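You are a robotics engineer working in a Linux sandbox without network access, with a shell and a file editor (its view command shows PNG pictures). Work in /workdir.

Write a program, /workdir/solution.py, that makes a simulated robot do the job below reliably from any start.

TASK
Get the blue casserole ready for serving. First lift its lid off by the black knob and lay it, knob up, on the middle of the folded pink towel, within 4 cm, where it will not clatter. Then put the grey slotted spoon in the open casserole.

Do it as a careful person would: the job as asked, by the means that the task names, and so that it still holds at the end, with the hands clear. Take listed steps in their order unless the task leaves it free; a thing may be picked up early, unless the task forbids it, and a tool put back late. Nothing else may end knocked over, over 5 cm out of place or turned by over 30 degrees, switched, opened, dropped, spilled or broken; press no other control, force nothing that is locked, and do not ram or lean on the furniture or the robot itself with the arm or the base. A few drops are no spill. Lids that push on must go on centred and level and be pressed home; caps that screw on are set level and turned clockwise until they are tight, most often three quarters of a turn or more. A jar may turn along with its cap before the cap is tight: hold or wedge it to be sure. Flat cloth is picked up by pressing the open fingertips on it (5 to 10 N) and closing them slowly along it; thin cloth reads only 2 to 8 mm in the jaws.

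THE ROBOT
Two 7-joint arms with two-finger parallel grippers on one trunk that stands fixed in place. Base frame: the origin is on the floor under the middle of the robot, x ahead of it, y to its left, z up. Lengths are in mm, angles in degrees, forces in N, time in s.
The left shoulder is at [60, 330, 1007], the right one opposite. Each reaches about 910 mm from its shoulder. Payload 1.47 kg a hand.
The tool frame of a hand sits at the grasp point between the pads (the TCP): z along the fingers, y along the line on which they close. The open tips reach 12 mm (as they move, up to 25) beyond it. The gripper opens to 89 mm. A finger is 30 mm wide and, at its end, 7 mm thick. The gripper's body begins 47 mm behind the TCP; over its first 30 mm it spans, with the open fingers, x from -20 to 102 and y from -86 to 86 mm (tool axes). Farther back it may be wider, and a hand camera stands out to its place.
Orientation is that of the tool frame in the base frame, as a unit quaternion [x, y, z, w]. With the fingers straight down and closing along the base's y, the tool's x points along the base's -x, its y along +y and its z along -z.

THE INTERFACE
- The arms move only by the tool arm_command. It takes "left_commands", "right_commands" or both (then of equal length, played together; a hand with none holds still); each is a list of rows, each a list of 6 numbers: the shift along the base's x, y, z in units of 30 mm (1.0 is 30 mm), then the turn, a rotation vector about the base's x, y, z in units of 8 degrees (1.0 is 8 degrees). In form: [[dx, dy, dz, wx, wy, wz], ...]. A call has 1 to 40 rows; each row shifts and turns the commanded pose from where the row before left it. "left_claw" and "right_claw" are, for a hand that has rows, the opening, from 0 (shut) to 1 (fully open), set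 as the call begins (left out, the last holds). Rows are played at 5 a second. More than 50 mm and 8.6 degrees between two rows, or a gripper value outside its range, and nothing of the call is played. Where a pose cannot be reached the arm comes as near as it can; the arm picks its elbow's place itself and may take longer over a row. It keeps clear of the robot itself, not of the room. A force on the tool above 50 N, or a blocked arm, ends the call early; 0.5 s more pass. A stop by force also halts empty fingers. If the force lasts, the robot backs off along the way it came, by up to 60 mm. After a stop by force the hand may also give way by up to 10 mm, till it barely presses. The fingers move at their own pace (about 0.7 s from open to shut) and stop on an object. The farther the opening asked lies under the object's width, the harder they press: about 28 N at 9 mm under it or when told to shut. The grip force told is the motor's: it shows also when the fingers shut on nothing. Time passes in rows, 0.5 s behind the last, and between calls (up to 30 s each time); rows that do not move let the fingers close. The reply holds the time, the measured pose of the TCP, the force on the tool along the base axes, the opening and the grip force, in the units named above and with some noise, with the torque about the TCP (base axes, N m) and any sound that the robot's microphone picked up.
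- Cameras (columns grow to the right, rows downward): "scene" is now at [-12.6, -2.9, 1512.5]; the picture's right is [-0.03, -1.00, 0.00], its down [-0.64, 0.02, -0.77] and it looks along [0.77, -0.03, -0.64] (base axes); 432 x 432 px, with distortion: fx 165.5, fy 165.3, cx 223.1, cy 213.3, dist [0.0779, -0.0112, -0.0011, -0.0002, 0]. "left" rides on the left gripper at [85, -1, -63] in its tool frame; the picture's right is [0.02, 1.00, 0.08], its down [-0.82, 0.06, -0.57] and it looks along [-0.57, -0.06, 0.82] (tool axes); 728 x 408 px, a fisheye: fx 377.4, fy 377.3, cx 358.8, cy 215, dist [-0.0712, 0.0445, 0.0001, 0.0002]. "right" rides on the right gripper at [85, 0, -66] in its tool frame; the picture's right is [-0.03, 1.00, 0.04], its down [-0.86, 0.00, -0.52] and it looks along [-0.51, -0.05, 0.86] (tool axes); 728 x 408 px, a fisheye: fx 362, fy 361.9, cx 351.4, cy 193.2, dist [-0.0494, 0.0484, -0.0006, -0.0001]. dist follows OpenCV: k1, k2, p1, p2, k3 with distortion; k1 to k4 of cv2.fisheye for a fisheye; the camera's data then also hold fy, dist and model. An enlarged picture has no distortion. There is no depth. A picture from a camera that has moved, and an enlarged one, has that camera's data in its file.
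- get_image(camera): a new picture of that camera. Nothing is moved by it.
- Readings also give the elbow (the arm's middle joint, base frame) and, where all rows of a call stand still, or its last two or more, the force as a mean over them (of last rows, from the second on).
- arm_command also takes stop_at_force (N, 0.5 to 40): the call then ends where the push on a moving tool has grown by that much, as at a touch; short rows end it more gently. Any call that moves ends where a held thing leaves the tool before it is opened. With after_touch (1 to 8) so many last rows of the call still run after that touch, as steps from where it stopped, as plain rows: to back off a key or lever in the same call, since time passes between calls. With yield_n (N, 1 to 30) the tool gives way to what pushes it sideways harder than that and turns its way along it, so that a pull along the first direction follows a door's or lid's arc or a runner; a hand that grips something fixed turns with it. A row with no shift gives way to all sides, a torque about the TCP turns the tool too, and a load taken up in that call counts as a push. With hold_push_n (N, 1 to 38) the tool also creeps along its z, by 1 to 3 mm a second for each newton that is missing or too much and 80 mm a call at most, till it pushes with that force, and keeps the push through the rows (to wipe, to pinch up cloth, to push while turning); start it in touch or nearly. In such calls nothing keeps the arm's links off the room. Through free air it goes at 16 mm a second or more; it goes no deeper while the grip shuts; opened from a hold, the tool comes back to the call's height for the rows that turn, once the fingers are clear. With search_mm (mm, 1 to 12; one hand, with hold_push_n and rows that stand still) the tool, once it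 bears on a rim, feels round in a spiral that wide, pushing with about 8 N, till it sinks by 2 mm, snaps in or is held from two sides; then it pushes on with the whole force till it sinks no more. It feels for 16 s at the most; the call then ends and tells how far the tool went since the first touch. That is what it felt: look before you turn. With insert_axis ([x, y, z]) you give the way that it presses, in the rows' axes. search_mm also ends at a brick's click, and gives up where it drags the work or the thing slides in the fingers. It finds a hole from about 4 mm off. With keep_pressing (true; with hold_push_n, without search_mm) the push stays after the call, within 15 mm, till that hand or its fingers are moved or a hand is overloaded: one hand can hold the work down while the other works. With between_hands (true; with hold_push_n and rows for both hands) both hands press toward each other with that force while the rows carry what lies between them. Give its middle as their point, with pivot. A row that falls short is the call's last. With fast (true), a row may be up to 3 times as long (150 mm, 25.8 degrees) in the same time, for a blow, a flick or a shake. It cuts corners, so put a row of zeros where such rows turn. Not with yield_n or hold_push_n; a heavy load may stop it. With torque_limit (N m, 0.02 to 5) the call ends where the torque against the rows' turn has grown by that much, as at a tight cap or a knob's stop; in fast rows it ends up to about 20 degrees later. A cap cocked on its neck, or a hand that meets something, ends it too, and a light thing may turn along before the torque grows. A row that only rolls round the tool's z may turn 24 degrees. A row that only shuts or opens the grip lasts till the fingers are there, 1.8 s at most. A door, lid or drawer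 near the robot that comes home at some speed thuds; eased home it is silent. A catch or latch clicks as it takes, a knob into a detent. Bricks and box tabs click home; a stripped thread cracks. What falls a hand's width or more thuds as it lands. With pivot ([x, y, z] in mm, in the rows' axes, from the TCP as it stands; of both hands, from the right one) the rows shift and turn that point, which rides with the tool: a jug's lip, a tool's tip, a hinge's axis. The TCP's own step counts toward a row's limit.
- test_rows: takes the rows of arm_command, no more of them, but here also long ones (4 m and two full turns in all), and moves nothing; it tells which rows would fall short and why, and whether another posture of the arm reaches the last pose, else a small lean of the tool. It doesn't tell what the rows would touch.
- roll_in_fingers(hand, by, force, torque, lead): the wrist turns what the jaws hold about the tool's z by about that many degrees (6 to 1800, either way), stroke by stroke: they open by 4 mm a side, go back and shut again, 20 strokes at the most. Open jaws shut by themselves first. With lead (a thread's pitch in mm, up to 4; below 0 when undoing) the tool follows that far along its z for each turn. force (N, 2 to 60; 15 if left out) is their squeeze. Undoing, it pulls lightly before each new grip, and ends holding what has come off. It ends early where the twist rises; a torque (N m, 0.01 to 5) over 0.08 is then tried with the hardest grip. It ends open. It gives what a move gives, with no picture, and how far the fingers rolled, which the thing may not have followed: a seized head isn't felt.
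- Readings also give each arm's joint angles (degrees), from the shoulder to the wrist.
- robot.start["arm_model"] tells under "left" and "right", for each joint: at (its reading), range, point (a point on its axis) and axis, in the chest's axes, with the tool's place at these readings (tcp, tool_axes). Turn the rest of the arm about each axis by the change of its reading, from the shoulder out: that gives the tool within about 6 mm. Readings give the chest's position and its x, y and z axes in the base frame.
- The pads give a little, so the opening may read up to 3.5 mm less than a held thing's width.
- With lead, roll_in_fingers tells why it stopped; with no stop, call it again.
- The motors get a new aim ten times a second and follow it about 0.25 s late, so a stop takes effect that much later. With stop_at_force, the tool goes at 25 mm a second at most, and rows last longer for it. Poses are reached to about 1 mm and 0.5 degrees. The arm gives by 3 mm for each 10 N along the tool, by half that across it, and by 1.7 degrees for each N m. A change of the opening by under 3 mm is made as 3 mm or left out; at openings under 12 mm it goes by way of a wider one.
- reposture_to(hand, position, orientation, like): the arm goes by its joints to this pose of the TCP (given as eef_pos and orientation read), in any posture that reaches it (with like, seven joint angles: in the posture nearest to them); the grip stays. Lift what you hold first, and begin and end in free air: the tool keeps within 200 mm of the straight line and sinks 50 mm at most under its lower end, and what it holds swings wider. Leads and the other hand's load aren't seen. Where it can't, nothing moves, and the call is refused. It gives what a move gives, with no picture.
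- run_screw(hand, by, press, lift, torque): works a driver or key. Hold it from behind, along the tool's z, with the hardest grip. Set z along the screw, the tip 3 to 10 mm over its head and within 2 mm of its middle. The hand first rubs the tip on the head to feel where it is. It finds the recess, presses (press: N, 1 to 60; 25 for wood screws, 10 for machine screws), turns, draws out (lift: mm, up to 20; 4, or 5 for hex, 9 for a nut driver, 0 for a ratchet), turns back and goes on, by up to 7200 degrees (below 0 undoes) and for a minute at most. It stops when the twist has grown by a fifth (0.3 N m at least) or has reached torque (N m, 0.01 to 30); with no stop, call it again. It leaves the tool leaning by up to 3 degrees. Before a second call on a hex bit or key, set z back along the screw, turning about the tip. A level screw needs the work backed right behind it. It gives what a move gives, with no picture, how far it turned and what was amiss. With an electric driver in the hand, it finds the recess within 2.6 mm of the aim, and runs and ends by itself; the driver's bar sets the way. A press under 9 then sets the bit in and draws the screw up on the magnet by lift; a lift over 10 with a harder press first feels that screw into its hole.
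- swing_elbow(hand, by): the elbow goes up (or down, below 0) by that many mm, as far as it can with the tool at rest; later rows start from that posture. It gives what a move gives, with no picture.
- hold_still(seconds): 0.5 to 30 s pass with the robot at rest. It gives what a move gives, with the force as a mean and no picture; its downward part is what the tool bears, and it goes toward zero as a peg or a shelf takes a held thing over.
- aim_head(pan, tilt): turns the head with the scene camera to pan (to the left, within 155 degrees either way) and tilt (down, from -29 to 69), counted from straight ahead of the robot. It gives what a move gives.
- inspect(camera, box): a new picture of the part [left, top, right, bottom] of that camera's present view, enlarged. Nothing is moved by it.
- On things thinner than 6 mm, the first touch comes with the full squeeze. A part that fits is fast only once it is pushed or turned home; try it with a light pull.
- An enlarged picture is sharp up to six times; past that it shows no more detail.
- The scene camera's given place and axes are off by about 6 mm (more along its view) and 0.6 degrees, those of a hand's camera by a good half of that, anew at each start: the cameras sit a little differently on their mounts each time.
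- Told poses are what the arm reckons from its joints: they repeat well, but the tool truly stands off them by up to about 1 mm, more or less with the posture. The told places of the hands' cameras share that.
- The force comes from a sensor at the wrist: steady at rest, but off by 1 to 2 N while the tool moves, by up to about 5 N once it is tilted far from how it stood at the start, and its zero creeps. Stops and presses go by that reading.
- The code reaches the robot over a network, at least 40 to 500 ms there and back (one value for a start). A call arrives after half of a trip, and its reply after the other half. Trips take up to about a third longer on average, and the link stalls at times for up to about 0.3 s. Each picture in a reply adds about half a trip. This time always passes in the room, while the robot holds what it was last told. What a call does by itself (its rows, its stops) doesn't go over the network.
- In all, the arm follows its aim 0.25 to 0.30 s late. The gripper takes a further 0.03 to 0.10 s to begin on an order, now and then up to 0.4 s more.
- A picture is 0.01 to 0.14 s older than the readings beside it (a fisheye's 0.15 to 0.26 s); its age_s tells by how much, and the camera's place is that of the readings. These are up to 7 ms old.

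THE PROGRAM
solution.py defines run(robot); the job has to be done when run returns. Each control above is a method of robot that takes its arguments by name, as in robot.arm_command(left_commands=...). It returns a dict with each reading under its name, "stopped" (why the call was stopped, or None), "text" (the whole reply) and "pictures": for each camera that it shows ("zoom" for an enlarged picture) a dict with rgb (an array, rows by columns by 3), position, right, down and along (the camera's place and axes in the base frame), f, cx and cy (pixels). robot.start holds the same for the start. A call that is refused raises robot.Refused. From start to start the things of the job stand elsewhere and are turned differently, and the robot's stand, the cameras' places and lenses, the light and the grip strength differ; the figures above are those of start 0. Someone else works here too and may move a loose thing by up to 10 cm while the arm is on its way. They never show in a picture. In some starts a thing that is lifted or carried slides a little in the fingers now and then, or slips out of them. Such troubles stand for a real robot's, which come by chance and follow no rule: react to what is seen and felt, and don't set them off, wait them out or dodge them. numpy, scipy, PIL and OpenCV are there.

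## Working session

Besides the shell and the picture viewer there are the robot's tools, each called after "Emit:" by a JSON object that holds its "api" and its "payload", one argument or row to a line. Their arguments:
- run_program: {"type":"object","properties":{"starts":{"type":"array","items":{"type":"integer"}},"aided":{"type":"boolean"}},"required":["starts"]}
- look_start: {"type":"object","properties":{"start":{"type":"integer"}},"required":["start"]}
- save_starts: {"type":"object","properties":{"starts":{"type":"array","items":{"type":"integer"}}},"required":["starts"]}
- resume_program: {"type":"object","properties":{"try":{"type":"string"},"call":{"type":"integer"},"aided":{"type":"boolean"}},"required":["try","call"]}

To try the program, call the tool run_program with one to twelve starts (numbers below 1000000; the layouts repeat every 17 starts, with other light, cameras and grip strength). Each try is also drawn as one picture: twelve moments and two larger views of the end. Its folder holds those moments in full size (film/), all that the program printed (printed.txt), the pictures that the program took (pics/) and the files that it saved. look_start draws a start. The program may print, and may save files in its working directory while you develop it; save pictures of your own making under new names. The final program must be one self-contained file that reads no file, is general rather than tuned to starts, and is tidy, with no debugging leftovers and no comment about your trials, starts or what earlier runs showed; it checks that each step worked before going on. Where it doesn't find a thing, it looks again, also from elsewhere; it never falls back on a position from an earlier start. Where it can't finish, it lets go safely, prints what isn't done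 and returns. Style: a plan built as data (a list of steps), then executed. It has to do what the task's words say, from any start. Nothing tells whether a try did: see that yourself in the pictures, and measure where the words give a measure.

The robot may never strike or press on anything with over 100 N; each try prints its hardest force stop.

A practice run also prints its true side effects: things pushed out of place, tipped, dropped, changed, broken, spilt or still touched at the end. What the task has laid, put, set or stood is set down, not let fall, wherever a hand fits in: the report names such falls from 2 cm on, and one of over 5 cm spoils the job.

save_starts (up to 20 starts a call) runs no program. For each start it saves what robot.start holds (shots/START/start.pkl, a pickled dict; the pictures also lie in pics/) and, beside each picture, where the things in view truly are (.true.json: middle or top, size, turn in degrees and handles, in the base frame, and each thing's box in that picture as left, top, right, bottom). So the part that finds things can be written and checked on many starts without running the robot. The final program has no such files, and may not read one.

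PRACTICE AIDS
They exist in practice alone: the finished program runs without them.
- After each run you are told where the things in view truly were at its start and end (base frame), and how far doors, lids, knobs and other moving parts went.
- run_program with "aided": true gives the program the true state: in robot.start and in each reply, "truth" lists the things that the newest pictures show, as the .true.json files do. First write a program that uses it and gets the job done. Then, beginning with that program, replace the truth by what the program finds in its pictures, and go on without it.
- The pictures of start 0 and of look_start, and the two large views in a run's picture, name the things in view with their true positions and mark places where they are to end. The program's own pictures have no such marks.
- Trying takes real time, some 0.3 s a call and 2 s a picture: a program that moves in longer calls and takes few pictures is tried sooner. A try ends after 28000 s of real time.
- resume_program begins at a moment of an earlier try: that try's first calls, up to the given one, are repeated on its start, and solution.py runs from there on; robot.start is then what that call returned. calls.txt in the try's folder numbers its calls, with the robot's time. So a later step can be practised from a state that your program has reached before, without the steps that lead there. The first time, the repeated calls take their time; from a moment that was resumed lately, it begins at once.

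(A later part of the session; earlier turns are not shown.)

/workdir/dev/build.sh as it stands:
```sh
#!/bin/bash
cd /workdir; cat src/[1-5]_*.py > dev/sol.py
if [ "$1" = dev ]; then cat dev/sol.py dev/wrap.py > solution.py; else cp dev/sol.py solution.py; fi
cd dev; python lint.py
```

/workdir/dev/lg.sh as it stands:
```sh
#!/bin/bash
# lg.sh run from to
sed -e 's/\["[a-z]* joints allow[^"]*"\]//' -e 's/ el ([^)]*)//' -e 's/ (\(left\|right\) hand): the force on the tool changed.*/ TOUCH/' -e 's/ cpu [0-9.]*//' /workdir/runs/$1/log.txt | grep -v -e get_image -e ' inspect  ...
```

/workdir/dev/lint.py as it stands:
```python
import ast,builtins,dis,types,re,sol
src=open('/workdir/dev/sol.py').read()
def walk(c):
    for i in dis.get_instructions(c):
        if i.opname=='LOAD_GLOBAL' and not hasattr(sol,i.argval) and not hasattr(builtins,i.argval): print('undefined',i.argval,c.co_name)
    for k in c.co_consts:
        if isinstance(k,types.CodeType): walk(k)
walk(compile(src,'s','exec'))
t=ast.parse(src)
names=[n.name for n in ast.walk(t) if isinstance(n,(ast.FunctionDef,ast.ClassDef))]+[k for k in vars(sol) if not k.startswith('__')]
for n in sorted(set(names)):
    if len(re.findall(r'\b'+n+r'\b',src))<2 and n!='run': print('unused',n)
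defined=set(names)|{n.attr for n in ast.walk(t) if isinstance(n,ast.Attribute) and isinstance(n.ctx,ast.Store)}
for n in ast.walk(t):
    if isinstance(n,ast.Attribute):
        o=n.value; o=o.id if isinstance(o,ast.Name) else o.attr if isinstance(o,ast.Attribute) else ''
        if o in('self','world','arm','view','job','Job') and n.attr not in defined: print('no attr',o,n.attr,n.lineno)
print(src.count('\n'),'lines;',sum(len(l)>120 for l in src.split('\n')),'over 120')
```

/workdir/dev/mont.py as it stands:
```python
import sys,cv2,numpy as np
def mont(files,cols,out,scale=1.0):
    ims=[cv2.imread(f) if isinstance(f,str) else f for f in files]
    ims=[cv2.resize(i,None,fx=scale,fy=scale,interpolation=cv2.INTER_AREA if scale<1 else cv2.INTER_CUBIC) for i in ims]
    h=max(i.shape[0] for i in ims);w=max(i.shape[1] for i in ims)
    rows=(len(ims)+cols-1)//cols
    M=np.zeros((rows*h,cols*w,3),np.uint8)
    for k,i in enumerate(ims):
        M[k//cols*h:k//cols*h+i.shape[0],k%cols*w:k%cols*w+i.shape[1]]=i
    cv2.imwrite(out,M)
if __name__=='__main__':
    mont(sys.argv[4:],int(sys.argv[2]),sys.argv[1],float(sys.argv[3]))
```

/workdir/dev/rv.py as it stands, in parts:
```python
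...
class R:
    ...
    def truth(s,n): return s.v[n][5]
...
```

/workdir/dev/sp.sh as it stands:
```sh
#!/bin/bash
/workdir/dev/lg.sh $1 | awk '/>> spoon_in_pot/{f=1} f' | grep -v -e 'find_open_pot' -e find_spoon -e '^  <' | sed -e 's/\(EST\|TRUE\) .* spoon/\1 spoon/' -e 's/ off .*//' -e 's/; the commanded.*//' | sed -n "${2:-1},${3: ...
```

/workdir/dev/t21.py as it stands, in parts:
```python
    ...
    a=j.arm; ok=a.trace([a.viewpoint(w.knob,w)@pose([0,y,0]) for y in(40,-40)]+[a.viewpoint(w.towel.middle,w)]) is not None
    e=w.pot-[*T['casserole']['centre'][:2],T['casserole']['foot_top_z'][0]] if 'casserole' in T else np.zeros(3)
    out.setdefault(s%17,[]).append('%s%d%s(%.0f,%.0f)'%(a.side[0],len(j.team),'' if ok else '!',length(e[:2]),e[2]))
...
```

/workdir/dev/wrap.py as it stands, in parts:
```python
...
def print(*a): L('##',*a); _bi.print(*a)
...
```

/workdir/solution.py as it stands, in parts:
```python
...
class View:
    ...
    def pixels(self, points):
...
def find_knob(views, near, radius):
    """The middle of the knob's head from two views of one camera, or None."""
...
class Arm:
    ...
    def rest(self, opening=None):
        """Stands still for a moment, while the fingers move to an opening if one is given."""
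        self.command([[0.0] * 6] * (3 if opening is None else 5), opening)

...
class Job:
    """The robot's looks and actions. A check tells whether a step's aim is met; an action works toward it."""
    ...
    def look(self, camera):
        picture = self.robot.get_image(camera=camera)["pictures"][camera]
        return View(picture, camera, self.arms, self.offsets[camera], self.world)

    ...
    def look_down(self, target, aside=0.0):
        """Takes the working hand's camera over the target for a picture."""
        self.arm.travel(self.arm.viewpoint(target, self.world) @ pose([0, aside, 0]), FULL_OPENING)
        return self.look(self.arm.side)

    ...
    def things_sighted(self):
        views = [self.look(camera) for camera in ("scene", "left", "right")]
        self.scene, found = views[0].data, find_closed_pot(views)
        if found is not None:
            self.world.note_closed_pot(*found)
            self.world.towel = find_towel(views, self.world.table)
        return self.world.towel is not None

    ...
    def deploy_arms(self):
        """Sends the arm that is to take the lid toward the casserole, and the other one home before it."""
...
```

Emit:
{"api": "run_program", "payload": {
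  "starts": [2008,2012,2013,2014,2015,2016,2017,2018,2019,2020,2021,2022]
}}

```text
start 2008: the program ran to its end; ended at 156 s after 74 calls; force stops 0; side effects: none; picture: runs/024_start2008/film.png
truly, at the start (base frame, mm): casserole lid middle [784.0, 65.0, 995.0], turned 92.0 degrees; folded hand towel middle [659.0, -240.0, 889.0], turned 90.0 degrees; slotted spoon middle [589.0, 282.0, 874.0], turned 172.0 degrees; casserole middle [784.0, 65.0, 917.0], turned 92.0 degrees; pad coffee maker lid latch middle [496.0, 556.0, 1110.0], slid to 0.0 (shut 0.0, open 20.0); pad coffee maker brew button middle [502.0, 553.0, 1081.0], slid to -0.0 (shut 0.0, open 3.0); coffee pad middle [466.0, 461.0, 867.0], turned 177.0 degrees
truly, at the end (base frame, mm): casserole lid middle [657.0, -239.0, 947.0], turned 72.0 degrees; folded hand towel middle [659.0, -240.0, 889.0], turned 90.0 degrees; slotted spoon middle [810.0, 38.0, 942.0], turned 140.0 degrees; casserole middle [784.0, 65.0, 917.0], turned 92.0 degrees; pad coffee maker lid latch middle [496.0, 556.0, 1110.0], slid to 0.0 (shut 0.0, open 20.0); pad coffee maker brew button middle [502.0, 553.0, 1081.0], slid to -0.0 (shut 0.0, open 3.0); pad coffee maker lid middle [562.0, 611.0, 1120.0], turned to -0.0 degrees (shut 0.0, open 100.0); water tank middle [598.0, 488.0, 967.0], turned -177.0 degrees; spray bottle trigger middle [838.0, -454.0, 1088.0], turned to -0.0 degrees (shut 0.0, open 20.0); warming plate switch middle [524.0, 501.0, 892.0], slid to 0.0 (shut 0.0, open 20.0); pad coffee maker middle [598.0, 566.0, 988.0], turned -87.0 degrees; coffee pad middle [466.0, 461.0, 867.0], turned 177.0 degrees; coffee jug middle [536.0, 607.0, 944.0], turned -87.0 degrees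; coffee pad middle [459.0, 570.0, 867.0], turned -177.0 degrees; spray bottle middle [855.0, -486.0, 997.0], turned -62.0 degrees; coffee pad middle [453.0, 662.0, 867.0], turned -151.0 degrees
truly, parts that move: pad coffee maker lid latch slides from 0 (shut) to 20 (open) mm: 0 at the start, 0 to 0 on the way, 0 at the end; pad coffee maker brew button slides from 0 (shut) to 3 (open) mm: -0 at the start, -0 to -0 on the way, -0 at the end; pad coffee maker lid turns from 0 (shut) to 100 (open) degrees: -0 at the start, -0 to -0 on the way, -0 at the end; warming plate switch slides from 0 (shut) to 20 (open) mm: 0 at the start, 0 to 0 on the way, 0 at the end; spray bottle trigger turns from 0 (shut) to 20 (open) degrees: -0 at the start, -0 to -0 on the way, -0 at the end
Done: the lid lies on the towel and the spoon is in the casserole.

start 2012: the program ran to its end; ended at 139 s after 76 calls; force stops 0; side effects: none; picture: runs/024_start2012/film.png
truly, at the start (base frame, mm): casserole lid middle [762.0, -32.0, 999.0], turned 0.0 degrees; folded hand towel middle [723.0, -294.0, 891.0], turned -12.0 degrees; slotted spoon middle [759.0, 212.0, 876.0], turned 6.0 degrees; casserole middle [762.0, -32.0, 920.0], turned 0.0 degrees
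truly, at the end (base frame, mm): casserole lid middle [724.0, -296.0, 950.0], turned -20.0 degrees; folded hand towel middle [723.0, -294.0, 891.0], turned -12.0 degrees; slotted spoon middle [724.0, -22.0, 945.0], turned -20.0 degrees; casserole middle [762.0, -32.0, 920.0], turned 0.0 degrees; pad coffee maker lid latch middle [604.0, 512.0, 1112.0], slid to 0.0 (shut 0.0, open 20.0); pad coffee maker brew button middle [610.0, 508.0, 1082.0], slid to -0.0 (shut 0.0, open 3.0); pad coffee maker lid middle [674.0, 562.0, 1122.0], turned to -0.0 degrees (shut 0.0, open 100.0); water tank middle [701.0, 436.0, 968.0], turned 179.0 degrees; warming plate switch middle [628.0, 455.0, 894.0], slid to 0.0 (shut 0.0, open 20.0); coffee pad middle [568.0, 450.0, 868.0], turned 179.0 degrees; pad coffee maker middle [707.0, 514.0, 989.0], turned -91.0 degrees; coffee jug middle [648.0, 560.0, 946.0], turned -91.0 degrees; coffee pad middle [569.0, 528.0, 868.0], turned 179.0 degrees; spray bottle trigger middle [853.0, -531.0, 1090.0], turned to -0.0 degrees (shut 0.0, open 20.0); coffee pad middle [570.0, 606.0, 868.0], turned 179.0 degrees; spray bottle middle [818.0, -542.0, 999.0], turned -163.0 degrees
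truly, parts that move: pad coffee maker lid latch slides from 0 (shut) to 20 (open) mm: 0 at the start, 0 to 0 on the way, 0 at the end; pad coffee maker brew button slides from 0 (shut) to 3 (open) mm: -0 at the start, -0 to -0 on the way, -0 at the end; pad coffee maker lid turns from 0 (shut) to 100 (open) degrees: -0 at the start, -0 to -0 on the way, -0 at the end; warming plate switch slides from 0 (shut) to 20 (open) mm: 0 at the start, 0 to 0 on the way, 0 at the end; spray bottle trigger turns from 0 (shut) to 20 (open) degrees: -0 at the start, -0 to -0 on the way, -0 at the end; hand vacuum power button slides from 0 (shut) to 2 (open) mm: -0 at the start, -0 to -0 on the way, -0 at the end
Done: the lid lies on the towel and the spoon is in the casserole.

start 2013: the program ran to its end; ended at 163 s after 82 calls; force stops 0; side effects: none; picture: runs/024_start2013/film.png
truly, at the start (base frame, mm): casserole lid middle [721.0, -53.0, 991.0], turned -164.0 degrees; folded hand towel middle [640.0, -361.0, 893.0], turned 175.0 degrees; slotted spoon middle [652.0, 264.0, 877.0], turned 154.0 degrees; casserole middle [721.0, -53.0, 918.0], turned -164.0 degrees; pad coffee maker lid latch middle [594.0, 478.0, 1114.0], slid to 0.0 (shut 0.0, open 20.0); pad coffee maker brew button middle [600.0, 474.0, 1084.0], slid to -0.0 (shut 0.0, open 3.0)
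truly, at the end (base frame, mm): casserole lid middle [634.0, -358.0, 949.0], turned 169.0 degrees; folded hand towel middle [640.0, -361.0, 893.0], turned 175.0 degrees; slotted spoon middle [746.0, -79.0, 941.0], turned 130.0 degrees; casserole middle [721.0, -53.0, 918.0], turned -164.0 degrees; pad coffee maker lid latch middle [594.0, 478.0, 1114.0], slid to 0.0 (shut 0.0, open 20.0); pad coffee maker brew button middle [600.0, 474.0, 1084.0], slid to -0.0 (shut 0.0, open 3.0); pad coffee maker lid middle [668.0, 522.0, 1124.0], turned to -0.0 degrees (shut 0.0, open 100.0); water tank middle [684.0, 395.0, 970.0], turned 175.0 degrees; pad coffee maker middle [697.0, 472.0, 991.0], turned -95.0 degrees; coffee jug middle [642.0, 522.0, 948.0], turned -95.0 degrees; coffee pad middle [553.0, 419.0, 870.0], turned 175.0 degrees; coffee pad middle [561.0, 497.0, 870.0], turned 175.0 degrees; spray bottle trigger middle [842.0, -543.0, 1092.0], turned to -0.0 degrees (shut 0.0, open 20.0); coffee pad middle [568.0, 574.0, 870.0], turned 175.0 degrees; spray bottle middle [805.0, -549.0, 1001.0], turned -170.0 degrees; donated book middle [807.0, -249.0, 1552.0], turned -95.0 degrees
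truly, parts that move: pad coffee maker lid latch slides from 0 (shut) to 20 (open) mm: 0 at the start, 0 to 0 on the way, 0 at the end; pad coffee maker brew button slides from 0 (shut) to 3 (open) mm: -0 at the start, -0 to -0 on the way, -0 at the end; pad coffee maker lid turns from 0 (shut) to 100 (open) degrees: -0 at the start, -0 to -0 on the way, -0 at the end; warming plate switch slides from 0 (shut) to 20 (open) mm: 0 at the start, 0 to 0 on the way, 0 at the end; spray bottle trigger turns from 0 (shut) to 20 (open) degrees: -0 at the start, -0 to -0 on the way, -0 at the end
Setback while trying to put the spoon in the casserole: the spoon isn't under the hand
Done: the lid lies on the towel and the spoon is in the casserole.

start 2014: the program ran to its end; ended at 142 s after 83 calls; force stops 0; side effects: none; picture: runs/024_start2014/film.png
truly, at the start (base frame, mm): casserole lid middle [769.0, 4.0, 996.0], turned 160.0 degrees; folded hand towel middle [690.0, -313.0, 889.0], turned 177.0 degrees; slotted spoon middle [703.0, 335.0, 873.0], turned -172.0 degrees; casserole middle [769.0, 4.0, 918.0], turned 160.0 degrees
truly, at the end (base frame, mm): casserole lid middle [685.0, -318.0, 947.0], turned 135.0 degrees; folded hand towel middle [690.0, -313.0, 889.0], turned 177.0 degrees; slotted spoon middle [793.0, -27.0, 943.0], turned 130.0 degrees; casserole middle [769.0, 4.0, 918.0], turned 160.0 degrees; pad coffee maker lid latch middle [606.0, 524.0, 1110.0], slid to 0.0 (shut 0.0, open 20.0); pad coffee maker brew button middle [611.0, 520.0, 1080.0], slid to -0.0 (shut 0.0, open 3.0); pad coffee maker lid middle [677.0, 571.0, 1120.0], turned to -0.0 degrees (shut 0.0, open 100.0); water tank middle [700.0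, 445.0, 966.0], turned 177.0 degrees; spray bottle trigger middle [822.0, -455.0, 1087.0], turned to -0.0 degrees (shut 0.0, open 20.0); warming plate switch middle [628.0, 466.0, 891.0], slid to 0.0 (shut 0.0, open 20.0); coffee pad middle [563.0, 454.0, 866.0], turned -160.0 degrees; pad coffee maker middle [708.0, 522.0, 987.0], turned -93.0 degrees; coffee jug middle [652.0, 570.0, 944.0], turned -93.0 degrees; coffee pad middle [571.0, 541.0, 866.0], turned 177.0 degrees; spray bottle middle [810.0, -490.0, 997.0], turned -109.0 degrees; coffee pad middle [570.0, 639.0, 866.0], turned 162.0 degrees
truly, parts that move: pad coffee maker lid latch slides from 0 (shut) to 20 (open) mm: 0 at the start, 0 to 0 on the way, 0 at the end; pad coffee maker brew button slides from 0 (shut) to 3 (open) mm: -0 at the start, -0 to -0 on the way, -0 at the end; pad coffee maker lid turns from 0 (shut) to 100 (open) degrees: -0 at the start, -0 to -0 on the way, -0 at the end; warming plate switch slides from 0 (shut) to 20 (open) mm: 0 at the start, 0 to 0 on the way, 0 at the end; spray bottle trigger turns from 0 (shut) to 20 (open) degrees: -0 at the start, -0 to -0 on the way, -0 at the end
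Setback while trying to put the spoon in the casserole: the spoon isn't under the hand
Done: the lid lies on the towel and the spoon is in the casserole.

start 2015: the program ran to its end; ended at 145 s after 76 calls; force stops 0; side effects: none; picture: runs/024_start2015/film.png
truly, at the start (base frame, mm): casserole lid middle [734.0, 6.0, 984.0], turned 170.0 degrees; folded hand towel middle [665.0, -336.0, 878.0], turned -82.0 degrees; slotted spoon middle [602.0, 325.0, 863.0], turned -22.0 degrees; casserole middle [734.0, 6.0, 907.0], turned 170.0 degrees; pad coffee maker lid latch middle [524.0, 542.0, 1099.0], slid to 0.0 (shut 0.0, open 20.0); pad coffee maker brew button middle [530.0, 539.0, 1070.0], slid to -0.0 (shut 0.0, open 3.0)
truly, at the end (base frame, mm): casserole lid middle [664.0, -334.0, 936.0], turned 142.0 degrees; folded hand towel middle [665.0, -336.0, 878.0], turned -82.0 degrees; slotted spoon middle [698.0, 18.0, 931.0], turned -20.0 degrees; casserole middle [734.0, 6.0, 907.0], turned 170.0 degrees; pad coffee maker lid latch middle [524.0, 542.0, 1099.0], slid to 0.0 (shut 0.0, open 20.0); pad coffee maker brew button middle [530.0, 539.0, 1070.0], slid to -0.0 (shut 0.0, open 3.0); pad coffee maker lid middle [590.0, 596.0, 1109.0], turned to -0.0 degrees (shut 0.0, open 100.0); water tank middle [625.0, 473.0, 956.0], turned -177.0 degrees; warming plate switch middle [551.0, 487.0, 881.0], slid to 0.0 (shut 0.0, open 20.0); pad coffee maker middle [626.0, 551.0, 977.0], turned -87.0 degrees; coffee pad middle [491.0, 478.0, 856.0], turned -177.0 degrees; coffee jug middle [565.0, 593.0, 933.0], turned -87.0 degrees; coffee pad middle [488.0, 556.0, 856.0], turned -177.0 degrees; spray bottle trigger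 middle [918.0, -443.0, 1077.0], turned to -0.0 degrees (shut 0.0, open 20.0); spray bottle middle [922.0, -480.0, 986.0], turned -83.0 degrees; coffee pad middle [484.0, 670.0, 856.0], turned 164.0 degrees
truly, parts that move: pad coffee maker lid latch slides from 0 (shut) to 20 (open) mm: 0 at the start, 0 to 0 on the way, 0 at the end; pad coffee maker brew button slides from 0 (shut) to 3 (open) mm: -0 at the start, -0 to -0 on the way, -0 at the end; pad coffee maker lid turns from 0 (shut) to 100 (open) degrees: -0 at the start, -0 to -0 on the way, -0 at the end; warming plate switch slides from 0 (shut) to 20 (open) mm: 0 at the start, 0 to 0 on the way, 0 at the end; spray bottle trigger turns from 0 (shut) to 20 (open) degrees: -0 at the start, -0 to -0 on the way, -0 at the end
Done: the lid lies on the towel and the spoon is in the casserole.

start 2016: the program ran to its end; ended at 157 s after 85 calls; force stops 0; side effects: none; picture: runs/024_start2016/film.png
truly, at the start (base frame, mm): casserole lid middle [613.0, 32.0, 998.0], turned -11.0 degrees; folded hand towel middle [672.0, -277.0, 890.0], turned -178.0 degrees; slotted spoon middle [675.0, 240.0, 875.0], turned -163.0 degrees; casserole middle [613.0, 32.0, 919.0], turned -11.0 degrees
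truly, at the end (base frame, mm): casserole lid middle [668.0, -277.0, 948.0], turned -40.0 degrees; folded hand towel middle [672.0, -277.0, 890.0], turned -178.0 degrees; slotted spoon middle [652.0, 30.0, 944.0], turned -178.0 degrees; casserole middle [613.0, 32.0, 919.0], turned -11.0 degrees; pad coffee maker lid latch middle [522.0, 550.0, 1111.0], slid to 0.0 (shut 0.0, open 20.0); pad coffee maker brew button middle [528.0, 547.0, 1081.0], slid to -0.0 (shut 0.0, open 3.0); pad coffee maker lid middle [589.0, 603.0, 1121.0], turned to -0.0 degrees (shut 0.0, open 100.0); water tank middle [622.0, 479.0, 967.0], turned -178.0 degrees; warming plate switch middle [548.0, 494.0, 893.0], slid to 0.0 (shut 0.0, open 20.0); pad coffee maker middle [624.0, 557.0, 988.0], turned -88.0 degrees; coffee pad middle [493.0, 464.0, 867.0], turned 162.0 degrees; coffee jug middle [564.0, 600.0, 945.0], turned -88.0 degrees; coffee pad middle [486.0, 565.0, 867.0], turned -178.0 degrees; spray bottle trigger middle [926.0, -450.0, 1088.0], turned to -0.0 degrees (shut 0.0, open 20.0); spray bottle middle [890.0, -454.0, 998.0], turned -173.0 degrees; coffee pad middle [484.0, 643.0, 867.0], turned -178.0 degrees
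truly, parts that move: pad coffee maker lid latch slides from 0 (shut) to 20 (open) mm: 0 at the start, 0 to 0 on the way, 0 at the end; pad coffee maker brew button slides from 0 (shut) to 3 (open) mm: -0 at the start, -0 to -0 on the way, -0 at the end; pad coffee maker lid turns from 0 (shut) to 100 (open) degrees: -0 at the start, -0 to -0 on the way, -0 at the end; warming plate switch slides from 0 (shut) to 20 (open) mm: 0 at the start, 0 to 0 on the way, 0 at the end; spray bottle trigger turns from 0 (shut) to 20 (open) degrees: -0 at the start, -0 to -0 on the way, -0 at the end
Setback while trying to put the spoon in the casserole: the spoon isn't under the hand
Done: the lid lies on the towel and the spoon is in the casserole.

start 2017: the program ran to its end; ended at 127 s after 74 calls; force stops 0; side effects: none; picture: runs/024_start2017/film.png
truly, at the start (base frame, mm): casserole lid middle [714.0, 148.0, 985.0], turned 6.0 degrees; folded hand towel middle [710.0, -210.0, 877.0], turned -175.0 degrees; slotted spoon middle [718.0, 336.0, 862.0], turned -5.0 degrees; casserole middle [714.0, 148.0, 906.0], turned 6.0 degrees
truly, at the end (base frame, mm): casserole lid middle [707.0, -215.0, 936.0], turned -20.0 degrees; folded hand towel middle [710.0, -210.0, 877.0], turned -175.0 degrees; slotted spoon middle [675.0, 153.0, 931.0], turned -11.0 degrees; casserole middle [714.0, 148.0, 906.0], turned 6.0 degrees; pad coffee maker lid latch middle [509.0, 606.0, 1098.0], slid to 0.0 (shut 0.0, open 20.0); pad coffee maker brew button middle [515.0, 603.0, 1068.0], slid to -0.0 (shut 0.0, open 3.0); pad coffee maker lid middle [573.0, 663.0, 1108.0], turned to -0.0 degrees (shut 0.0, open 100.0); water tank middle [613.0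, 541.0, 954.0], turned -175.0 degrees; pad coffee maker middle [611.0, 619.0, 975.0], turned -85.0 degrees; coffee pad middle [479.0, 541.0, 854.0], turned -175.0 degrees; coffee jug middle [548.0, 658.0, 932.0], turned -85.0 degrees; coffee pad middle [472.0, 618.0, 854.0], turned -175.0 degrees; spray bottle trigger middle [931.0, -405.0, 1076.0], turned to -0.0 degrees (shut 0.0, open 20.0); coffee pad middle [465.0, 696.0, 854.0], turned -175.0 degrees; spray bottle middle [898.0, -419.0, 985.0], turned -157.0 degrees
truly, parts that move: pad coffee maker lid latch slides from 0 (shut) to 20 (open) mm: 0 at the start, 0 to 0 on the way, 0 at the end; pad coffee maker brew button slides from 0 (shut) to 3 (open) mm: -0 at the start, -0 to -0 on the way, -0 at the end; pad coffee maker lid turns from 0 (shut) to 100 (open) degrees: -0 at the start, -0 to -0 on the way, -0 at the end; warming plate switch slides from 0 (shut) to 20 (open) mm: 0 at the start, 0 to 0 on the way, 0 at the end; spray bottle trigger turns from 0 (shut) to 20 (open) degrees: -0 at the start, -0 to -0 on the way, -0 at the end
Done: the lid lies on the towel and the spoon is in the casserole.

start 2018: the program ran to its end; ended at 179 s after 102 calls; force stops 0; side effects: none; picture: runs/024_start2018/film.png
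truly, at the start (base frame, mm): casserole lid middle [715.0, 75.0, 984.0], turned -2.0 degrees; folded hand towel middle [722.0, -239.0, 885.0], turned 18.0 degrees; slotted spoon middle [755.0, 248.0, 869.0], turned 5.0 degrees; casserole middle [715.0, 75.0, 910.0], turned -2.0 degrees
truly, at the end (base frame, mm): casserole lid middle [721.0, -237.0, 941.0], turned -25.0 degrees; folded hand towel middle [722.0, -239.0, 885.0], turned 18.0 degrees; slotted spoon middle [679.0, 80.0, 934.0], turned -10.0 degrees; casserole middle [715.0, 75.0, 910.0], turned -2.0 degrees; pad coffee maker lid latch middle [578.0, 576.0, 1106.0], slid to 0.0 (shut 0.0, open 20.0); pad coffee maker brew button middle [584.0, 572.0, 1076.0], slid to -0.0 (shut 0.0, open 3.0); pad coffee maker lid middle [647.0, 627.0, 1116.0], turned to -0.0 degrees (shut 0.0, open 100.0); water tank middle [677.0, 502.0, 962.0], turned -179.0 degrees; warming plate switch middle [604.0, 520.0, 888.0], slid to 0.0 (shut 0.0, open 20.0); coffee pad middle [545.0, 504.0, 862.0], turned -173.0 degrees; spray bottle trigger middle [911.0, -376.0, 1083.0], turned to -0.0 degrees (shut 0.0, open 20.0); pad coffee maker middle [681.0, 581.0, 983.0], turned -89.0 degrees; coffee jug middle [621.0, 625.0, 940.0], turned -89.0 degrees; coffee pad middle [543.0, 591.0, 862.0], turned -179.0 degrees; spray bottle middle [881.0, -396.0, 993.0], turned -146.0 degrees; coffee pad middle [542.0, 669.0, 862.0], turned -179.0 degrees
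truly, parts that move: pad coffee maker lid latch slides from 0 (shut) to 20 (open) mm: 0 at the start, 0 to 0 on the way, 0 at the end; pad coffee maker brew button slides from 0 (shut) to 3 (open) mm: -0 at the start, -0 to -0 on the way, -0 at the end; pad coffee maker lid turns from 0 (shut) to 100 (open) degrees: -0 at the start, -0 to -0 on the way, -0 at the end; warming plate switch slides from 0 (shut) to 20 (open) mm: 0 at the start, 0 to 0 on the way, 0 at the end; spray bottle trigger turns from 0 (shut) to 20 (open) degrees: -0 at the start, -0 to -0 on the way, -0 at the end
Setback while trying to put the spoon in the casserole: the fingers stand 0 mm apart instead of 25
Setback while trying to put the spoon in the casserole: the fingers stand 0 mm apart instead of 25
Done: the lid lies on the towel and the spoon is in the casserole.

start 2019: the program ran to its end; ended at 126 s after 74 calls; force stops 0; side effects: none; picture: runs/024_start2019/film.png
truly, at the start (base frame, mm): casserole lid middle [746.0, -1.0, 996.0], turned -159.0 degrees; folded hand towel middle [674.0, -298.0, 892.0], turned 179.0 degrees; slotted spoon middle [653.0, 323.0, 877.0], turned -20.0 degrees; casserole middle [746.0, -1.0, 919.0], turned -159.0 degrees; pad coffee maker lid latch middle [568.0, 536.0, 1113.0], slid to 0.0 (shut 0.0, open 20.0); pad coffee maker brew button middle [573.0, 532.0, 1083.0], slid to -0.0 (shut 0.0, open 3.0)
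truly, at the end (base frame, mm): casserole lid middle [671.0, -298.0, 950.0], turned 178.0 degrees; folded hand towel middle [673.0, -298.0, 892.0], turned 179.0 degrees; slotted spoon middle [712.0, 14.0, 944.0], turned -19.0 degrees; casserole middle [746.0, -1.0, 919.0], turned -159.0 degrees; pad coffee maker lid latch middle [568.0, 536.0, 1113.0], slid to 0.0 (shut 0.0, open 20.0); pad coffee maker brew button middle [573.0, 532.0, 1083.0], slid to -0.0 (shut 0.0, open 3.0); pad coffee maker lid middle [638.0, 585.0, 1123.0], turned to -0.0 degrees (shut 0.0, open 100.0); water tank middle [664.0, 459.0, 969.0], turned 179.0 degrees; warming plate switch middle [591.0, 479.0, 895.0], slid to 0.0 (shut 0.0, open 20.0); spray bottle trigger middle [858.0, -447.0, 1091.0], turned to -0.0 degrees (shut 0.0, open 20.0); coffee pad middle [533.0, 454.0, 869.0], turned 133.0 degrees; pad coffee maker middle [670.0, 537.0, 990.0], turned -91.0 degrees; coffee jug middle [612.0, 584.0, 947.0], turned -91.0 degrees; spray bottle middle [822.0, -448.0, 1000.0], turned -178.0 degrees; coffee pad middle [533.0, 552.0, 869.0], turned 179.0 degrees; coffee pad middle [534.0, 630.0, 869.0], turned 179.0 degrees
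truly, parts that move: pad coffee maker lid latch slides from 0 (shut) to 20 (open) mm: 0 at the start, 0 to 0 on the way, 0 at the end; pad coffee maker brew button slides from 0 (shut) to 3 (open) mm: -0 at the start, -0 to -0 on the way, -0 at the end; pad coffee maker lid turns from 0 (shut) to 100 (open) degrees: -0 at the start, -0 to -0 on the way, -0 at the end; warming plate switch slides from 0 (shut) to 20 (open) mm: 0 at the start, 0 to 0 on the way, 0 at the end; spray bottle trigger turns from 0 (shut) to 20 (open) degrees: -0 at the start, -0 to -0 on the way, -0 at the end; hand vacuum power button slides from 0 (shut) to 2 (open) mm: -0 at the start, -0 to -0 on the way, -0 at the end
Done: the lid lies on the towel and the spoon is in the casserole.

start 2020: the program ran to its end; ended at 133 s after 72 calls; force stops 0; side effects: none; picture: runs/024_start2020/film.png
truly, at the start (base frame, mm): casserole lid middle [547.0, 482.0, 1001.0], turned -44.0 degrees; folded hand towel middle [686.0, 238.0, 893.0], turned -136.0 degrees; slotted spoon middle [268.0, 646.0, 878.0], turned 72.0 degrees; casserole middle [547.0, 482.0, 922.0], turned -44.0 degrees
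truly, at the end (base frame, mm): casserole lid middle [692.0, 224.0, 952.0], turned -71.0 degrees; folded hand towel middle [686.0, 238.0, 893.0], turned -136.0 degrees; slotted spoon middle [532.0, 446.0, 947.0], turned 61.0 degrees; casserole middle [547.0, 482.0, 922.0], turned -44.0 degrees; water tank middle [145.0, 769.0, 971.0], turned -136.0 degrees; donated book middle [497.0, 659.0, 1551.0], turned -46.0 degrees; donated book middle [451.0, 716.0, 1563.0], turned -46.0 degrees; donated book middle [418.0, 751.0, 1557.0], turned -46.0 degrees; donated book middle [483.0, 679.0, 1565.0], turned -46.0 degrees; donated book middle [468.0, 704.0, 1564.0], turned -46.0 degrees; donated book middle [516.0, 647.0, 1562.0], turned -46.0 degrees; donated book middle [439.0, 734.0, 1565.0], turned -46.0 degrees; donated book middle [364.0, 787.0, 1550.0], turned -46.0 degrees; donated book middle [537.0, 632.0, 1565.0], turned -46.0 degrees; pad coffee maker brew button middle [30.0, 757.0, 1085.0], slid to -0.0 (shut 0.0, open 3.0); donated book middle [554.0, 612.0, 1559.0], turned -46.0 degrees
truly, parts that move: spray bottle trigger turns from 0 (shut) to 20 (open) degrees: -0 at the start, -0 to -0 on the way, -0 at the end; pad coffee maker brew button slides from 0 (shut) to 3 (open) mm: -0 at the start, -0 to -0 on the way, -0 at the end; warming plate switch slides from 0 (shut) to 20 (open) mm: 0 at the start, 0 to 0 on the way, 0 at the end; pad coffee maker lid latch slides from 0 (shut) to 20 (open) mm: 0 at the start, 0 to 0 on the way, 0 at the end; pad coffee maker lid turns from 0 (shut) to 100 (open) degrees: -0 at the start, -0 to -0 on the way, -0 at the end; hand vacuum power button slides from 0 (shut) to 2 (open) mm: -0 at the start, -0 to -0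 on the way, -0 at the end
Done: the lid lies on the towel and the spoon is in the casserole.

start 2021: the program ran to its end; ended at 140 s after 76 calls; force stops 0; side effects: none; picture: runs/024_start2021/film.png
truly, at the start (base frame, mm): casserole lid middle [723.0, 59.0, 1003.0], turned 164.0 degrees; folded hand towel middle [729.0, -239.0, 895.0], turned -174.0 degrees; slotted spoon middle [664.0, 301.0, 880.0], turned 19.0 degrees; casserole middle [723.0, 59.0, 924.0], turned 164.0 degrees; pad coffee maker lid latch middle [518.0, 575.0, 1117.0], slid to 0.0 (shut 0.0, open 20.0)
truly, at the end (base frame, mm): casserole lid middle [727.0, -243.0, 954.0], turned 141.0 degrees; folded hand towel middle [729.0, -239.0, 895.0], turned -174.0 degrees; slotted spoon middle [686.0, 72.0, 949.0], turned -18.0 degrees; casserole middle [723.0, 59.0, 924.0], turned 164.0 degrees; pad coffee maker lid latch middle [518.0, 575.0, 1117.0], slid to 0.0 (shut 0.0, open 20.0); pad coffee maker brew button middle [524.0, 572.0, 1087.0], slid to -0.0 (shut 0.0, open 3.0); pad coffee maker lid middle [582.0, 632.0, 1126.0], turned to -0.0 degrees (shut 0.0, open 100.0); water tank middle [623.0, 511.0, 973.0], turned -174.0 degrees; warming plate switch middle [549.0, 521.0, 898.0], slid to 0.0 (shut 0.0, open 20.0); coffee pad middle [488.0, 460.0, 873.0], turned 155.0 degrees; pad coffee maker middle [620.0, 589.0, 994.0], turned -84.0 degrees; spray bottle trigger middle [915.0, -410.0, 1094.0], turned to -0.0 degrees (shut 0.0, open 20.0); coffee jug middle [556.0, 627.0, 950.0], turned -84.0 degrees; coffee pad middle [481.0, 586.0, 873.0], turned -174.0 degrees; spray bottle middle [916.0, -447.0, 1004.0], turned -89.0 degrees; coffee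 pad middle [465.0, 681.0, 873.0], turned -178.0 degrees
truly, parts that move: pad coffee maker lid latch slides from 0 (shut) to 20 (open) mm: 0 at the start, 0 to 0 on the way, 0 at the end; pad coffee maker brew button slides from 0 (shut) to 3 (open) mm: -0 at the start, -0 to -0 on the way, -0 at the end; pad coffee maker lid turns from 0 (shut) to 100 (open) degrees: -0 at the start, -0 to -0 on the way, -0 at the end; warming plate switch slides from 0 (shut) to 20 (open) mm: 0 at the start, 0 to 0 on the way, 0 at the end; spray bottle trigger turns from 0 (shut) to 20 (open) degrees: -0 at the start, -0 to -0 on the way, -0 at the end
Done: the lid lies on the towel and the spoon is in the casserole.

start 2022: the program ran to its end; ended at 165 s after 85 calls; force stops 0; side effects: none; picture: runs/024_start2022/film.png
truly, at the start (base frame, mm): casserole lid middle [551.0, 586.0, 1000.0], turned -132.0 degrees; folded hand towel middle [696.0, 319.0, 892.0], turned -133.0 degrees; slotted spoon middle [420.0, 714.0, 877.0], turned -128.0 degrees; casserole middle [551.0, 586.0, 921.0], turned -132.0 degrees
truly, at the end (base frame, mm): casserole lid middle [696.0, 314.0, 951.0], turned -161.0 degrees; folded hand towel middle [696.0, 319.0, 892.0], turned -133.0 degrees; slotted spoon middle [589.0, 595.0, 946.0], turned -170.0 degrees; casserole middle [551.0, 586.0, 921.0], turned -132.0 degrees; water tank middle [125.0, 817.0, 970.0], turned -133.0 degrees; donated book middle [482.0, 728.0, 1550.0], turned -43.0 degrees; donated book middle [467.0, 748.0, 1564.0], turned -43.0 degrees; donated book middle [434.0, 783.0, 1562.0], turned -43.0 degrees; donated book middle [451.0, 771.0, 1563.0], turned -43.0 degrees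; donated book middle [502.0, 717.0, 1561.0], turned -43.0 degrees; donated book middle [398.0, 815.0, 1556.0], turned -43.0 degrees; donated book middle [420.0, 799.0, 1564.0], turned -43.0 degrees; donated book middle [342.0, 848.0, 1549.0], turned -43.0 degrees; donated book middle [524.0, 704.0, 1564.0], turned -43.0 degrees; donated book middle [542.0, 685.0, 1558.0], turned -43.0 degrees; donated book middle [378.0, 842.0, 1563.0], turned -43.0 degrees
truly, parts that move: spray bottle trigger turns from 0 (shut) to 20 (open) degrees: -0 at the start, -0 to -0 on the way, -0 at the end; pad coffee maker lid turns from 0 (shut) to 100 (open) degrees: -0 at the start, -0 to -0 on the way, -0 at the end; pad coffee maker lid latch slides from 0 (shut) to 20 (open) mm: 0 at the start, 0 to 0 on the way, 0 at the end; pad coffee maker brew button slides from 0 (shut) to 3 (open) mm: -0 at the start, -0 to -0 on the way, -0 at the end; warming plate switch slides from 0 (shut) to 20 (open) mm: 0 at the start, 0 to 0 on the way, 0 at the end
Setback while trying to put the spoon in the casserole: the spoon isn't under the hand
Done: the lid lies on the towel and the spoon is in the casserole.
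```

```bash
cd /workdir && dev/sp.sh 024_start2018 | sed -e 's/ q ([^)]*)//' -e 's/ T ([^)]*)//' | cut -c1-150 | sed -n 1,75p; cat > dev/forces.py <<'EOF'
import re,sys,glob,numpy as np
for f in sorted(glob.glob('/workdir/runs/%s_*/log.txt'%sys.argv[1])):
    out=[];step=''
    for l in open(f):
        if l.startswith('>>'): step=l[3:].strip()
        m=re.match(r'\s+(\d+) t\S+ ([lr]) n.* F \(([^)]*)\)',l)
        if m:
            F=np.array(eval(m[3]))
            if step in('lift_lid','carry_lid','lay_lid'): F[2]=max(F[2],0)
            if np.linalg.norm(F)>(7 if step=='grip_knob' else 3.5): out.append('%s:%s %s'%(m[1],step,F.round().astype(int).tolist()))
    print(f.split('/')[3],*out)
EOF
python dev/forces.py 024
```

```text
>> spoon_in_pot
      . best_spoon spoon (662.3,237.6,866.6) (5.5,0.0,0.0) score 0.69
    43 t68.8 r n8  (596.6,-273.5,1167.3) F (0.2,0.0,0.3) w 88.4  
    44 t71.8 l n12  (669.4,213.8,1163.8) F (-0.3,0.2,-0.2) w 88.7  
    46 t74.0 l n7  (679.4,293.5,1164.2) F (-0.3,0.0,-0.3) w 88.7  
      . best_spoon spoon (656.4,240.8,884.8) (5.3,1.9,0.0) score 0.87
      EST spoon (656,241,885) (5,2,0)
>> choose_hold
      . plan_carry carry left cost 9 room 20 hold (-14,0,21) (38,0) rest False end (587,96,983) yaw -10 
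>> reach_for_spoon
    49 t78.4 l n12  (643.9,239.5,1033.0) F (0.0,0.2,0.0) w 45.2  
    50 t82.4 l n17 6 (641.9,239.8,951.1) F (0.2,0.1,0.0) w 45.2  
      EST spoon (655,240,885) (5,2,-0)
>> grip_spoon
    52 t83.7 l n2  (641.8,238.6,944.5) F (0.1,0.0,-0.3) w 45.2  
    53 t85.9 l n8 6 (642.1,239.2,914.1) F (-0.3,0.1,0.0) w 45.2  
    54 t88.6 l n10 4 (642.1,240.4,899.8) F (-0.1,0.2,-0.1) w 45.2  
    55 t90.6 l n5  (642.3,239.4,901.0) F (0.4,-0.2,2.3) w 0.0  
## Setback while trying to put the spoon in the casserole: the fingers stand 0 mm apart instead of 25
>> let_go
    56 t92.4 l n5  (642.3,239.1,901.8) F (0.0,0.0,2.9) w 20.1  
    57 t95.8 l n14  (641.9,239.4,1086.3) F (-0.1,0.3,-0.4) w 20.1  
>> spoon_in_pot
    58 t98.1 l n8  (693.7,212.1,1167.2) F (-0.2,0.0,0.2) w 88.7  
    60 t100.3 l n7  (704.1,291.7,1167.1) F (-0.5,-0.2,-0.3) w 88.7  
      . best_spoon spoon (657.2,253.6,882.9) (1.5,1.5,0.0) score 0.87
      EST spoon (657,254,883) (1,2,0)
>> choose_hold
      . plan_carry carry left cost 5 room 23 hold (-9,0,21) (22,0) rest False end (592,118,983) yaw -20 
>> reach_for_spoon
    63 t104.8 l n12  (649.0,252.5,1032.4) F (0.1,0.2,0.0) w 45.2  
    64 t108.9 l n17 6 (649.3,254.8,949.3) F (-0.1,0.0,0.0) w 45.2  
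      EST spoon (660,253,883) (1,1,-0)
>> grip_spoon
    66 t110.5 l n4  (652.2,252.6,941.7) F (0.0,0.0,0.1) w 45.2  
    67 t112.7 l n8 6 (651.9,252.4,912.3) F (-0.1,0.0,-0.1) w 45.2  
    68 t115.3 l n10 4 (652.2,252.1,897.2) F (-0.3,0.0,-0.1) w 45.2  
    69 t117.4 l n5  (653.0,252.1,900.6) F (-0.5,0.1,3.9) w 0.0  
## Setback while trying to put the spoon in the casserole: the fingers stand 0 mm apart instead of 25
>> let_go
    70 t119.6 l n5  (652.8,252.0,900.8) F (0.1,0.3,-0.2) w 20.1  
    71 t123.0 l n14  (651.8,252.3,1084.1) F (-0.2,-0.1,-0.4) w 20.1  
>> spoon_in_pot
    72 t125.3 l n8  (700.5,219.0,1167.5) F (-0.1,0.6,0.1) w 88.7  
    74 t127.5 l n7  (707.6,298.8,1168.1) F (-0.2,0.1,-0.4) w 88.7  
      . best_spoon spoon (660.0,260.3,874.3) (0.3,-0.4,-0.0) score 0.86
      EST spoon (660,260,867) (0,0,0)
>> choose_hold
      . plan_carry carry left cost 6 room 23 hold (14,0,21) (30,0) rest False end (587,96,983) yaw -10 
>> reach_for_spoon
    77 t132.1 l n12  (674.1,259.7,1031.6) F (-0.1,0.1,-0.3) w 43.2  
    78 t136.8 l n20 6 (674.0,259.4,933.3) F (0.3,0.2,-0.3) w 43.2  
      EST spoon (661,261,867) (-0,0,0)
>> grip_spoon
    80 t138.4 l n4  (674.2,261.1,926.6) F (0.0,0.2,0.1) w 43.2  
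    81 t140.6 l n8 6 (674.3,260.7,895.3) F (0.2,0.2,-0.1) w 43.2  
    82 t143.4 l n14 4 (674.4,261.4,885.8) F (-0.1,-0.1,0.6) w 43.2 stopped in row 11 TOUCH
    83 t144.4 l n2  (674.7,261.5,887.8) F (-0.1,0.3,-0.3) w 43.2  
    84 t146.5 l n5  (674.8,261.5,887.9) F (0.0,0.4,-0.4) w 21.8  
>> carry_spoon
      . plan_route carry left cost 0 room 33 hold (14,0,21) (30,0) rest False end (587,96,983) yaw -10 
    85 t151.8 l n23  (557.4,101.4,1037.2) F (-0.1,0.3,-0.9) w 21.1  
      EST spoon (544,104,1016) (-10,-0,-0)
>> set_spoon_down
    88 t155.1 l n11  (607.1,92.3,1015.1) F (0.0,0.1,-0.8) w 21.1  
    89 t158.9 l n24 3 (609.4,92.3,994.4) F (0.5,0.0,0.4) w 21.1 stopped in row 16 TOUCH
    90 t160.9 l n5  (608.6,92.4,994.2) F (0.0,0.2,0.1) w 44.9  
    91 t163.4 l n9  (608.6,92.6,1087.8) F (0.2,0.0,-0.3) w 44.9  
      EST spoon (587,96,983) (-10,31,-0)
>> spoon_in_pot
    92 t165.6 l n8  (606.2,61.9,1168.3) F (-0.2,0.2,-0.2) w 88.7  
    94 t167.8 l n7  (636.2,134.5,1166.3) F (-0.1,0.1,-0.1) w 88.7  
      . best_spoon spoon (587.1,97.4,979.2) (-10.1,26.3,-0.3) score 0.77
      EST spoon (587,97,979) (-10,26,-0)
>> lid_on_towel
024_start2008
024_start2012 34:lay_lid [-1, 0, 3]
024_start2013
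024_start2014
024_start2015 33:lay_lid [-3, -2, 2]
024_start2016
024_start2017
024_start2018 69:grip_spoon [0, 0, 4]
024_start2019
024_start2020
024_start2021
024_start2022 33:lay_lid [-2, 0, 4]
```

```bash
cd /workdir/dev && cat > t22.py <<'EOF'
from rv import *
import re,json
rows=[]
for f in sorted(glob.glob('../runs/01[0-5]*/log.txt')+glob.glob('../runs/024*/log.txt')):
    s=int(f.split('start')[1].split('/')[0]); T=geo.truth(s%17); tab=T['casserole']['foot_top_z'][0]
    t=open(f).read()
    k=re.search(r'knob_fit \(([^)]*)\)',t); sp=re.search(r'find_spoon spoon \(([^)]*)\) \(([^)]*)\)',t)
    if not(k and sp): continue
    c=[float(l.split()[1]) for l in open(f.replace('log.txt','calls.txt'))][:9]
    rows.append((c[6]-c[5],f.split('/')[2],eval(k[1])[2]-T['casserole lid']['handles'][0][2],eval(sp[1])[2]-tab-9,eval(sp[2])[1]))
for r in sorted(rows): print('%.1f %s knob %.0f spoon %.0f pitch %.1f'%r)
EOF
python t22.py
```

```text
0.0 024_start2018 knob 11 spoon 18 pitch 1.9
0.1 012_start7 knob -8 spoon -0 pitch 1.5
0.1 015_start170 knob 6 spoon 9 pitch 0.8
0.1 015_start173 knob 0 spoon 6 pitch 0.0
0.1 015_start179 knob 1 spoon 5 pitch -1.5
0.1 015_start180 knob 4 spoon 4 pitch 1.9
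0.1 015_start183 knob 6 spoon -6 pitch -1.5
0.1 024_start2019 knob 12 spoon -10 pitch -0.8
0.1 024_start2014 knob 3 spoon -1 pitch 0.7
0.2 012_start8 knob 4 spoon 0 pitch 1.5
0.2 015_start171 knob -2 spoon 0 pitch -0.7
0.2 015_start174 knob -3 spoon -7 pitch -0.7
0.2 015_start176 knob -6 spoon 3 pitch 1.1
0.2 015_start172 knob 3 spoon -12 pitch 2.2
0.2 024_start2016 knob 2 spoon 12 pitch 1.1
0.2 024_start2021 knob 1 spoon 2 pitch 0.7
0.3 012_start5 knob 6 spoon 14 pitch 0.8
0.3 015_start181 knob 7 spoon 3 pitch -0.4
0.3 012_start12 knob -3 spoon 7 pitch 1.5
0.3 024_start2012 knob -5 spoon 1 pitch 1.1
0.3 024_start2013 knob 9 spoon 4 pitch -0.7
0.4 015_start185 knob 0 spoon -6 pitch -1.1
0.4 024_start2015 knob -0 spoon 6 pitch 0.4
0.4 024_start2008 knob 8 spoon -1 pitch 1.1
0.4 024_start2017 knob 1 spoon -9 pitch -0.7
2.3 015_start186 knob -0 spoon -2 pitch 0.4
2.4 024_start2020 knob -1 spoon 5 pitch 1.5
2.4 012_start14 knob -5 spoon 2 pitch 0.7
2.4 024_start2022 knob 9 spoon -2 pitch 0.7
```

```bash
cd /workdir/dev && cat > t23.py <<'EOF'
import re,glob,numpy as np
o=[];d=[];sl=[];b=[];bd=[]
for f in sorted(glob.glob('../runs/01[5]*/log.txt')+glob.glob('../runs/024*/log.txt')):
    t=open(f).read()
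    for m in list(re.finditer(r'< lid_on_towel (\w+).*\n\s+EST  pot \(([^)]*)\) R(\S+) y\S+ knob \(([^)]*)\) sl(\S+) towel \(([^)]*)\)',t))[1:]:
        R=float(m[3]);k=np.array(eval(m[4]));tw=np.array(eval(m[6]))
        o.append(round(k[2]-.442*R-tw[2])); d.append(round(np.hypot(*(k-tw)[:2]))); sl.append(int(m[5]))
    for m in re.finditer(r'< spoon_in_pot True.*\n\s+EST  pot \(([^)]*)\) R(\S+) .*spoon \(([^)]*)\) \(([^)]*)\)',t):
        p=np.array(eval(m[1]));R=float(m[2]);s=np.array(eval(m[3]));y,pi,_=np.radians(eval(m[4]))
        bw=s+214*R/122.5*np.array([np.cos(y)*np.cos(pi),np.sin(y)*np.cos(pi),-np.sin(pi)])
        b.append(round(bw[2]-p[2]-.906*R)); bd.append(round(float(np.hypot(*(bw-p)[:2])/R),2))
for n,v in(('over',o),('dist',d),('slant',sl),('bowl',b),('bowl r',bd)): print(n,sorted(v))
EOF
python t23.py
```

```text
over [-12, -12, -11, -10, -10, -10, -10, -10, -10, -10, -9, -9, -9, -9, -8, -8, -8, -8, -7, -6, -6, -6, -5, -4, -3, -3, -3, -3, -2, -1, -1, -1, -1, -1, -1, 0, 0, 1, 1, 1, 1, 1, 2, 2, 3, 4, 10, 49]
dist [0, 1, 1, 1, 1, 1, 1, 1, 2, 2, 2, 2, 2, 2, 2, 2, 2, 2, 3, 3, 3, 3, 3, 3, 3, 3, 3, 3, 4, 4, 4, 4, 4, 4, 4, 4, 5, 5, 5, 6, 6, 6, 6, 6, 6, 13, 13, 331]
slant [0, 0, 0, 0, 0, 0, 0, 0, 0, 0, 0, 0, 1, 1, 1, 1, 1, 1, 1, 1, 1, 1, 1, 1, 1, 1, 1, 1, 1, 1, 1, 1, 1, 1, 1, 1, 1, 1, 1, 1, 1, 2, 2, 2, 2, 2, 2, 2]
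bowl [-94, -94, -92, -92, -91, -89, -88, -88, -87, -87, -84, -84, -84, -83, -83, -82, -82, -81, -81, -80, -79, -73, -72]
bowl r [0.42, 0.44, 0.44, 0.45, 0.46, 0.46, 0.46, 0.47, 0.47, 0.47, 0.47, 0.48, 0.48, 0.48, 0.49, 0.49, 0.49, 0.5, 0.51, 0.51, 0.52, 0.52, 0.53]
```

```bash
cd /workdir && dev/build.sh && cat >> solution.py <<'EOF'

def run(robot):
    job=Job(robot); job.things_sighted(); job.deploy_arms(); w=job.world
    T={t['name']:t for t in robot.start['truth']}
    true=np.array(T['casserole lid']['handles'][0],float)
    for rep in range(4):
        A,B,d=[],[],[]
        for aside in (40,-40):
            a=job.look_down(true+[12*rep-20,-8*rep,0],aside); job.arm.rest(); b=job.look(job.arm.side)
            A.append(a);B.append(b)
            g=[np.float32(v.tones[60:350,150:580,1]) for v in (a,b)]
            d.append((np.round(cv2.phaseCorrelate(*g)[0],1).tolist(),np.round(b.pixels(true)-a.pixels(true),1).tolist()))
        print(np.round(find_knob(A,true,w.radius)-true,1),np.round(find_knob(B,true,w.radius)-true,1),d)
EOF
```

```text
1613 lines; 0 over 120
```

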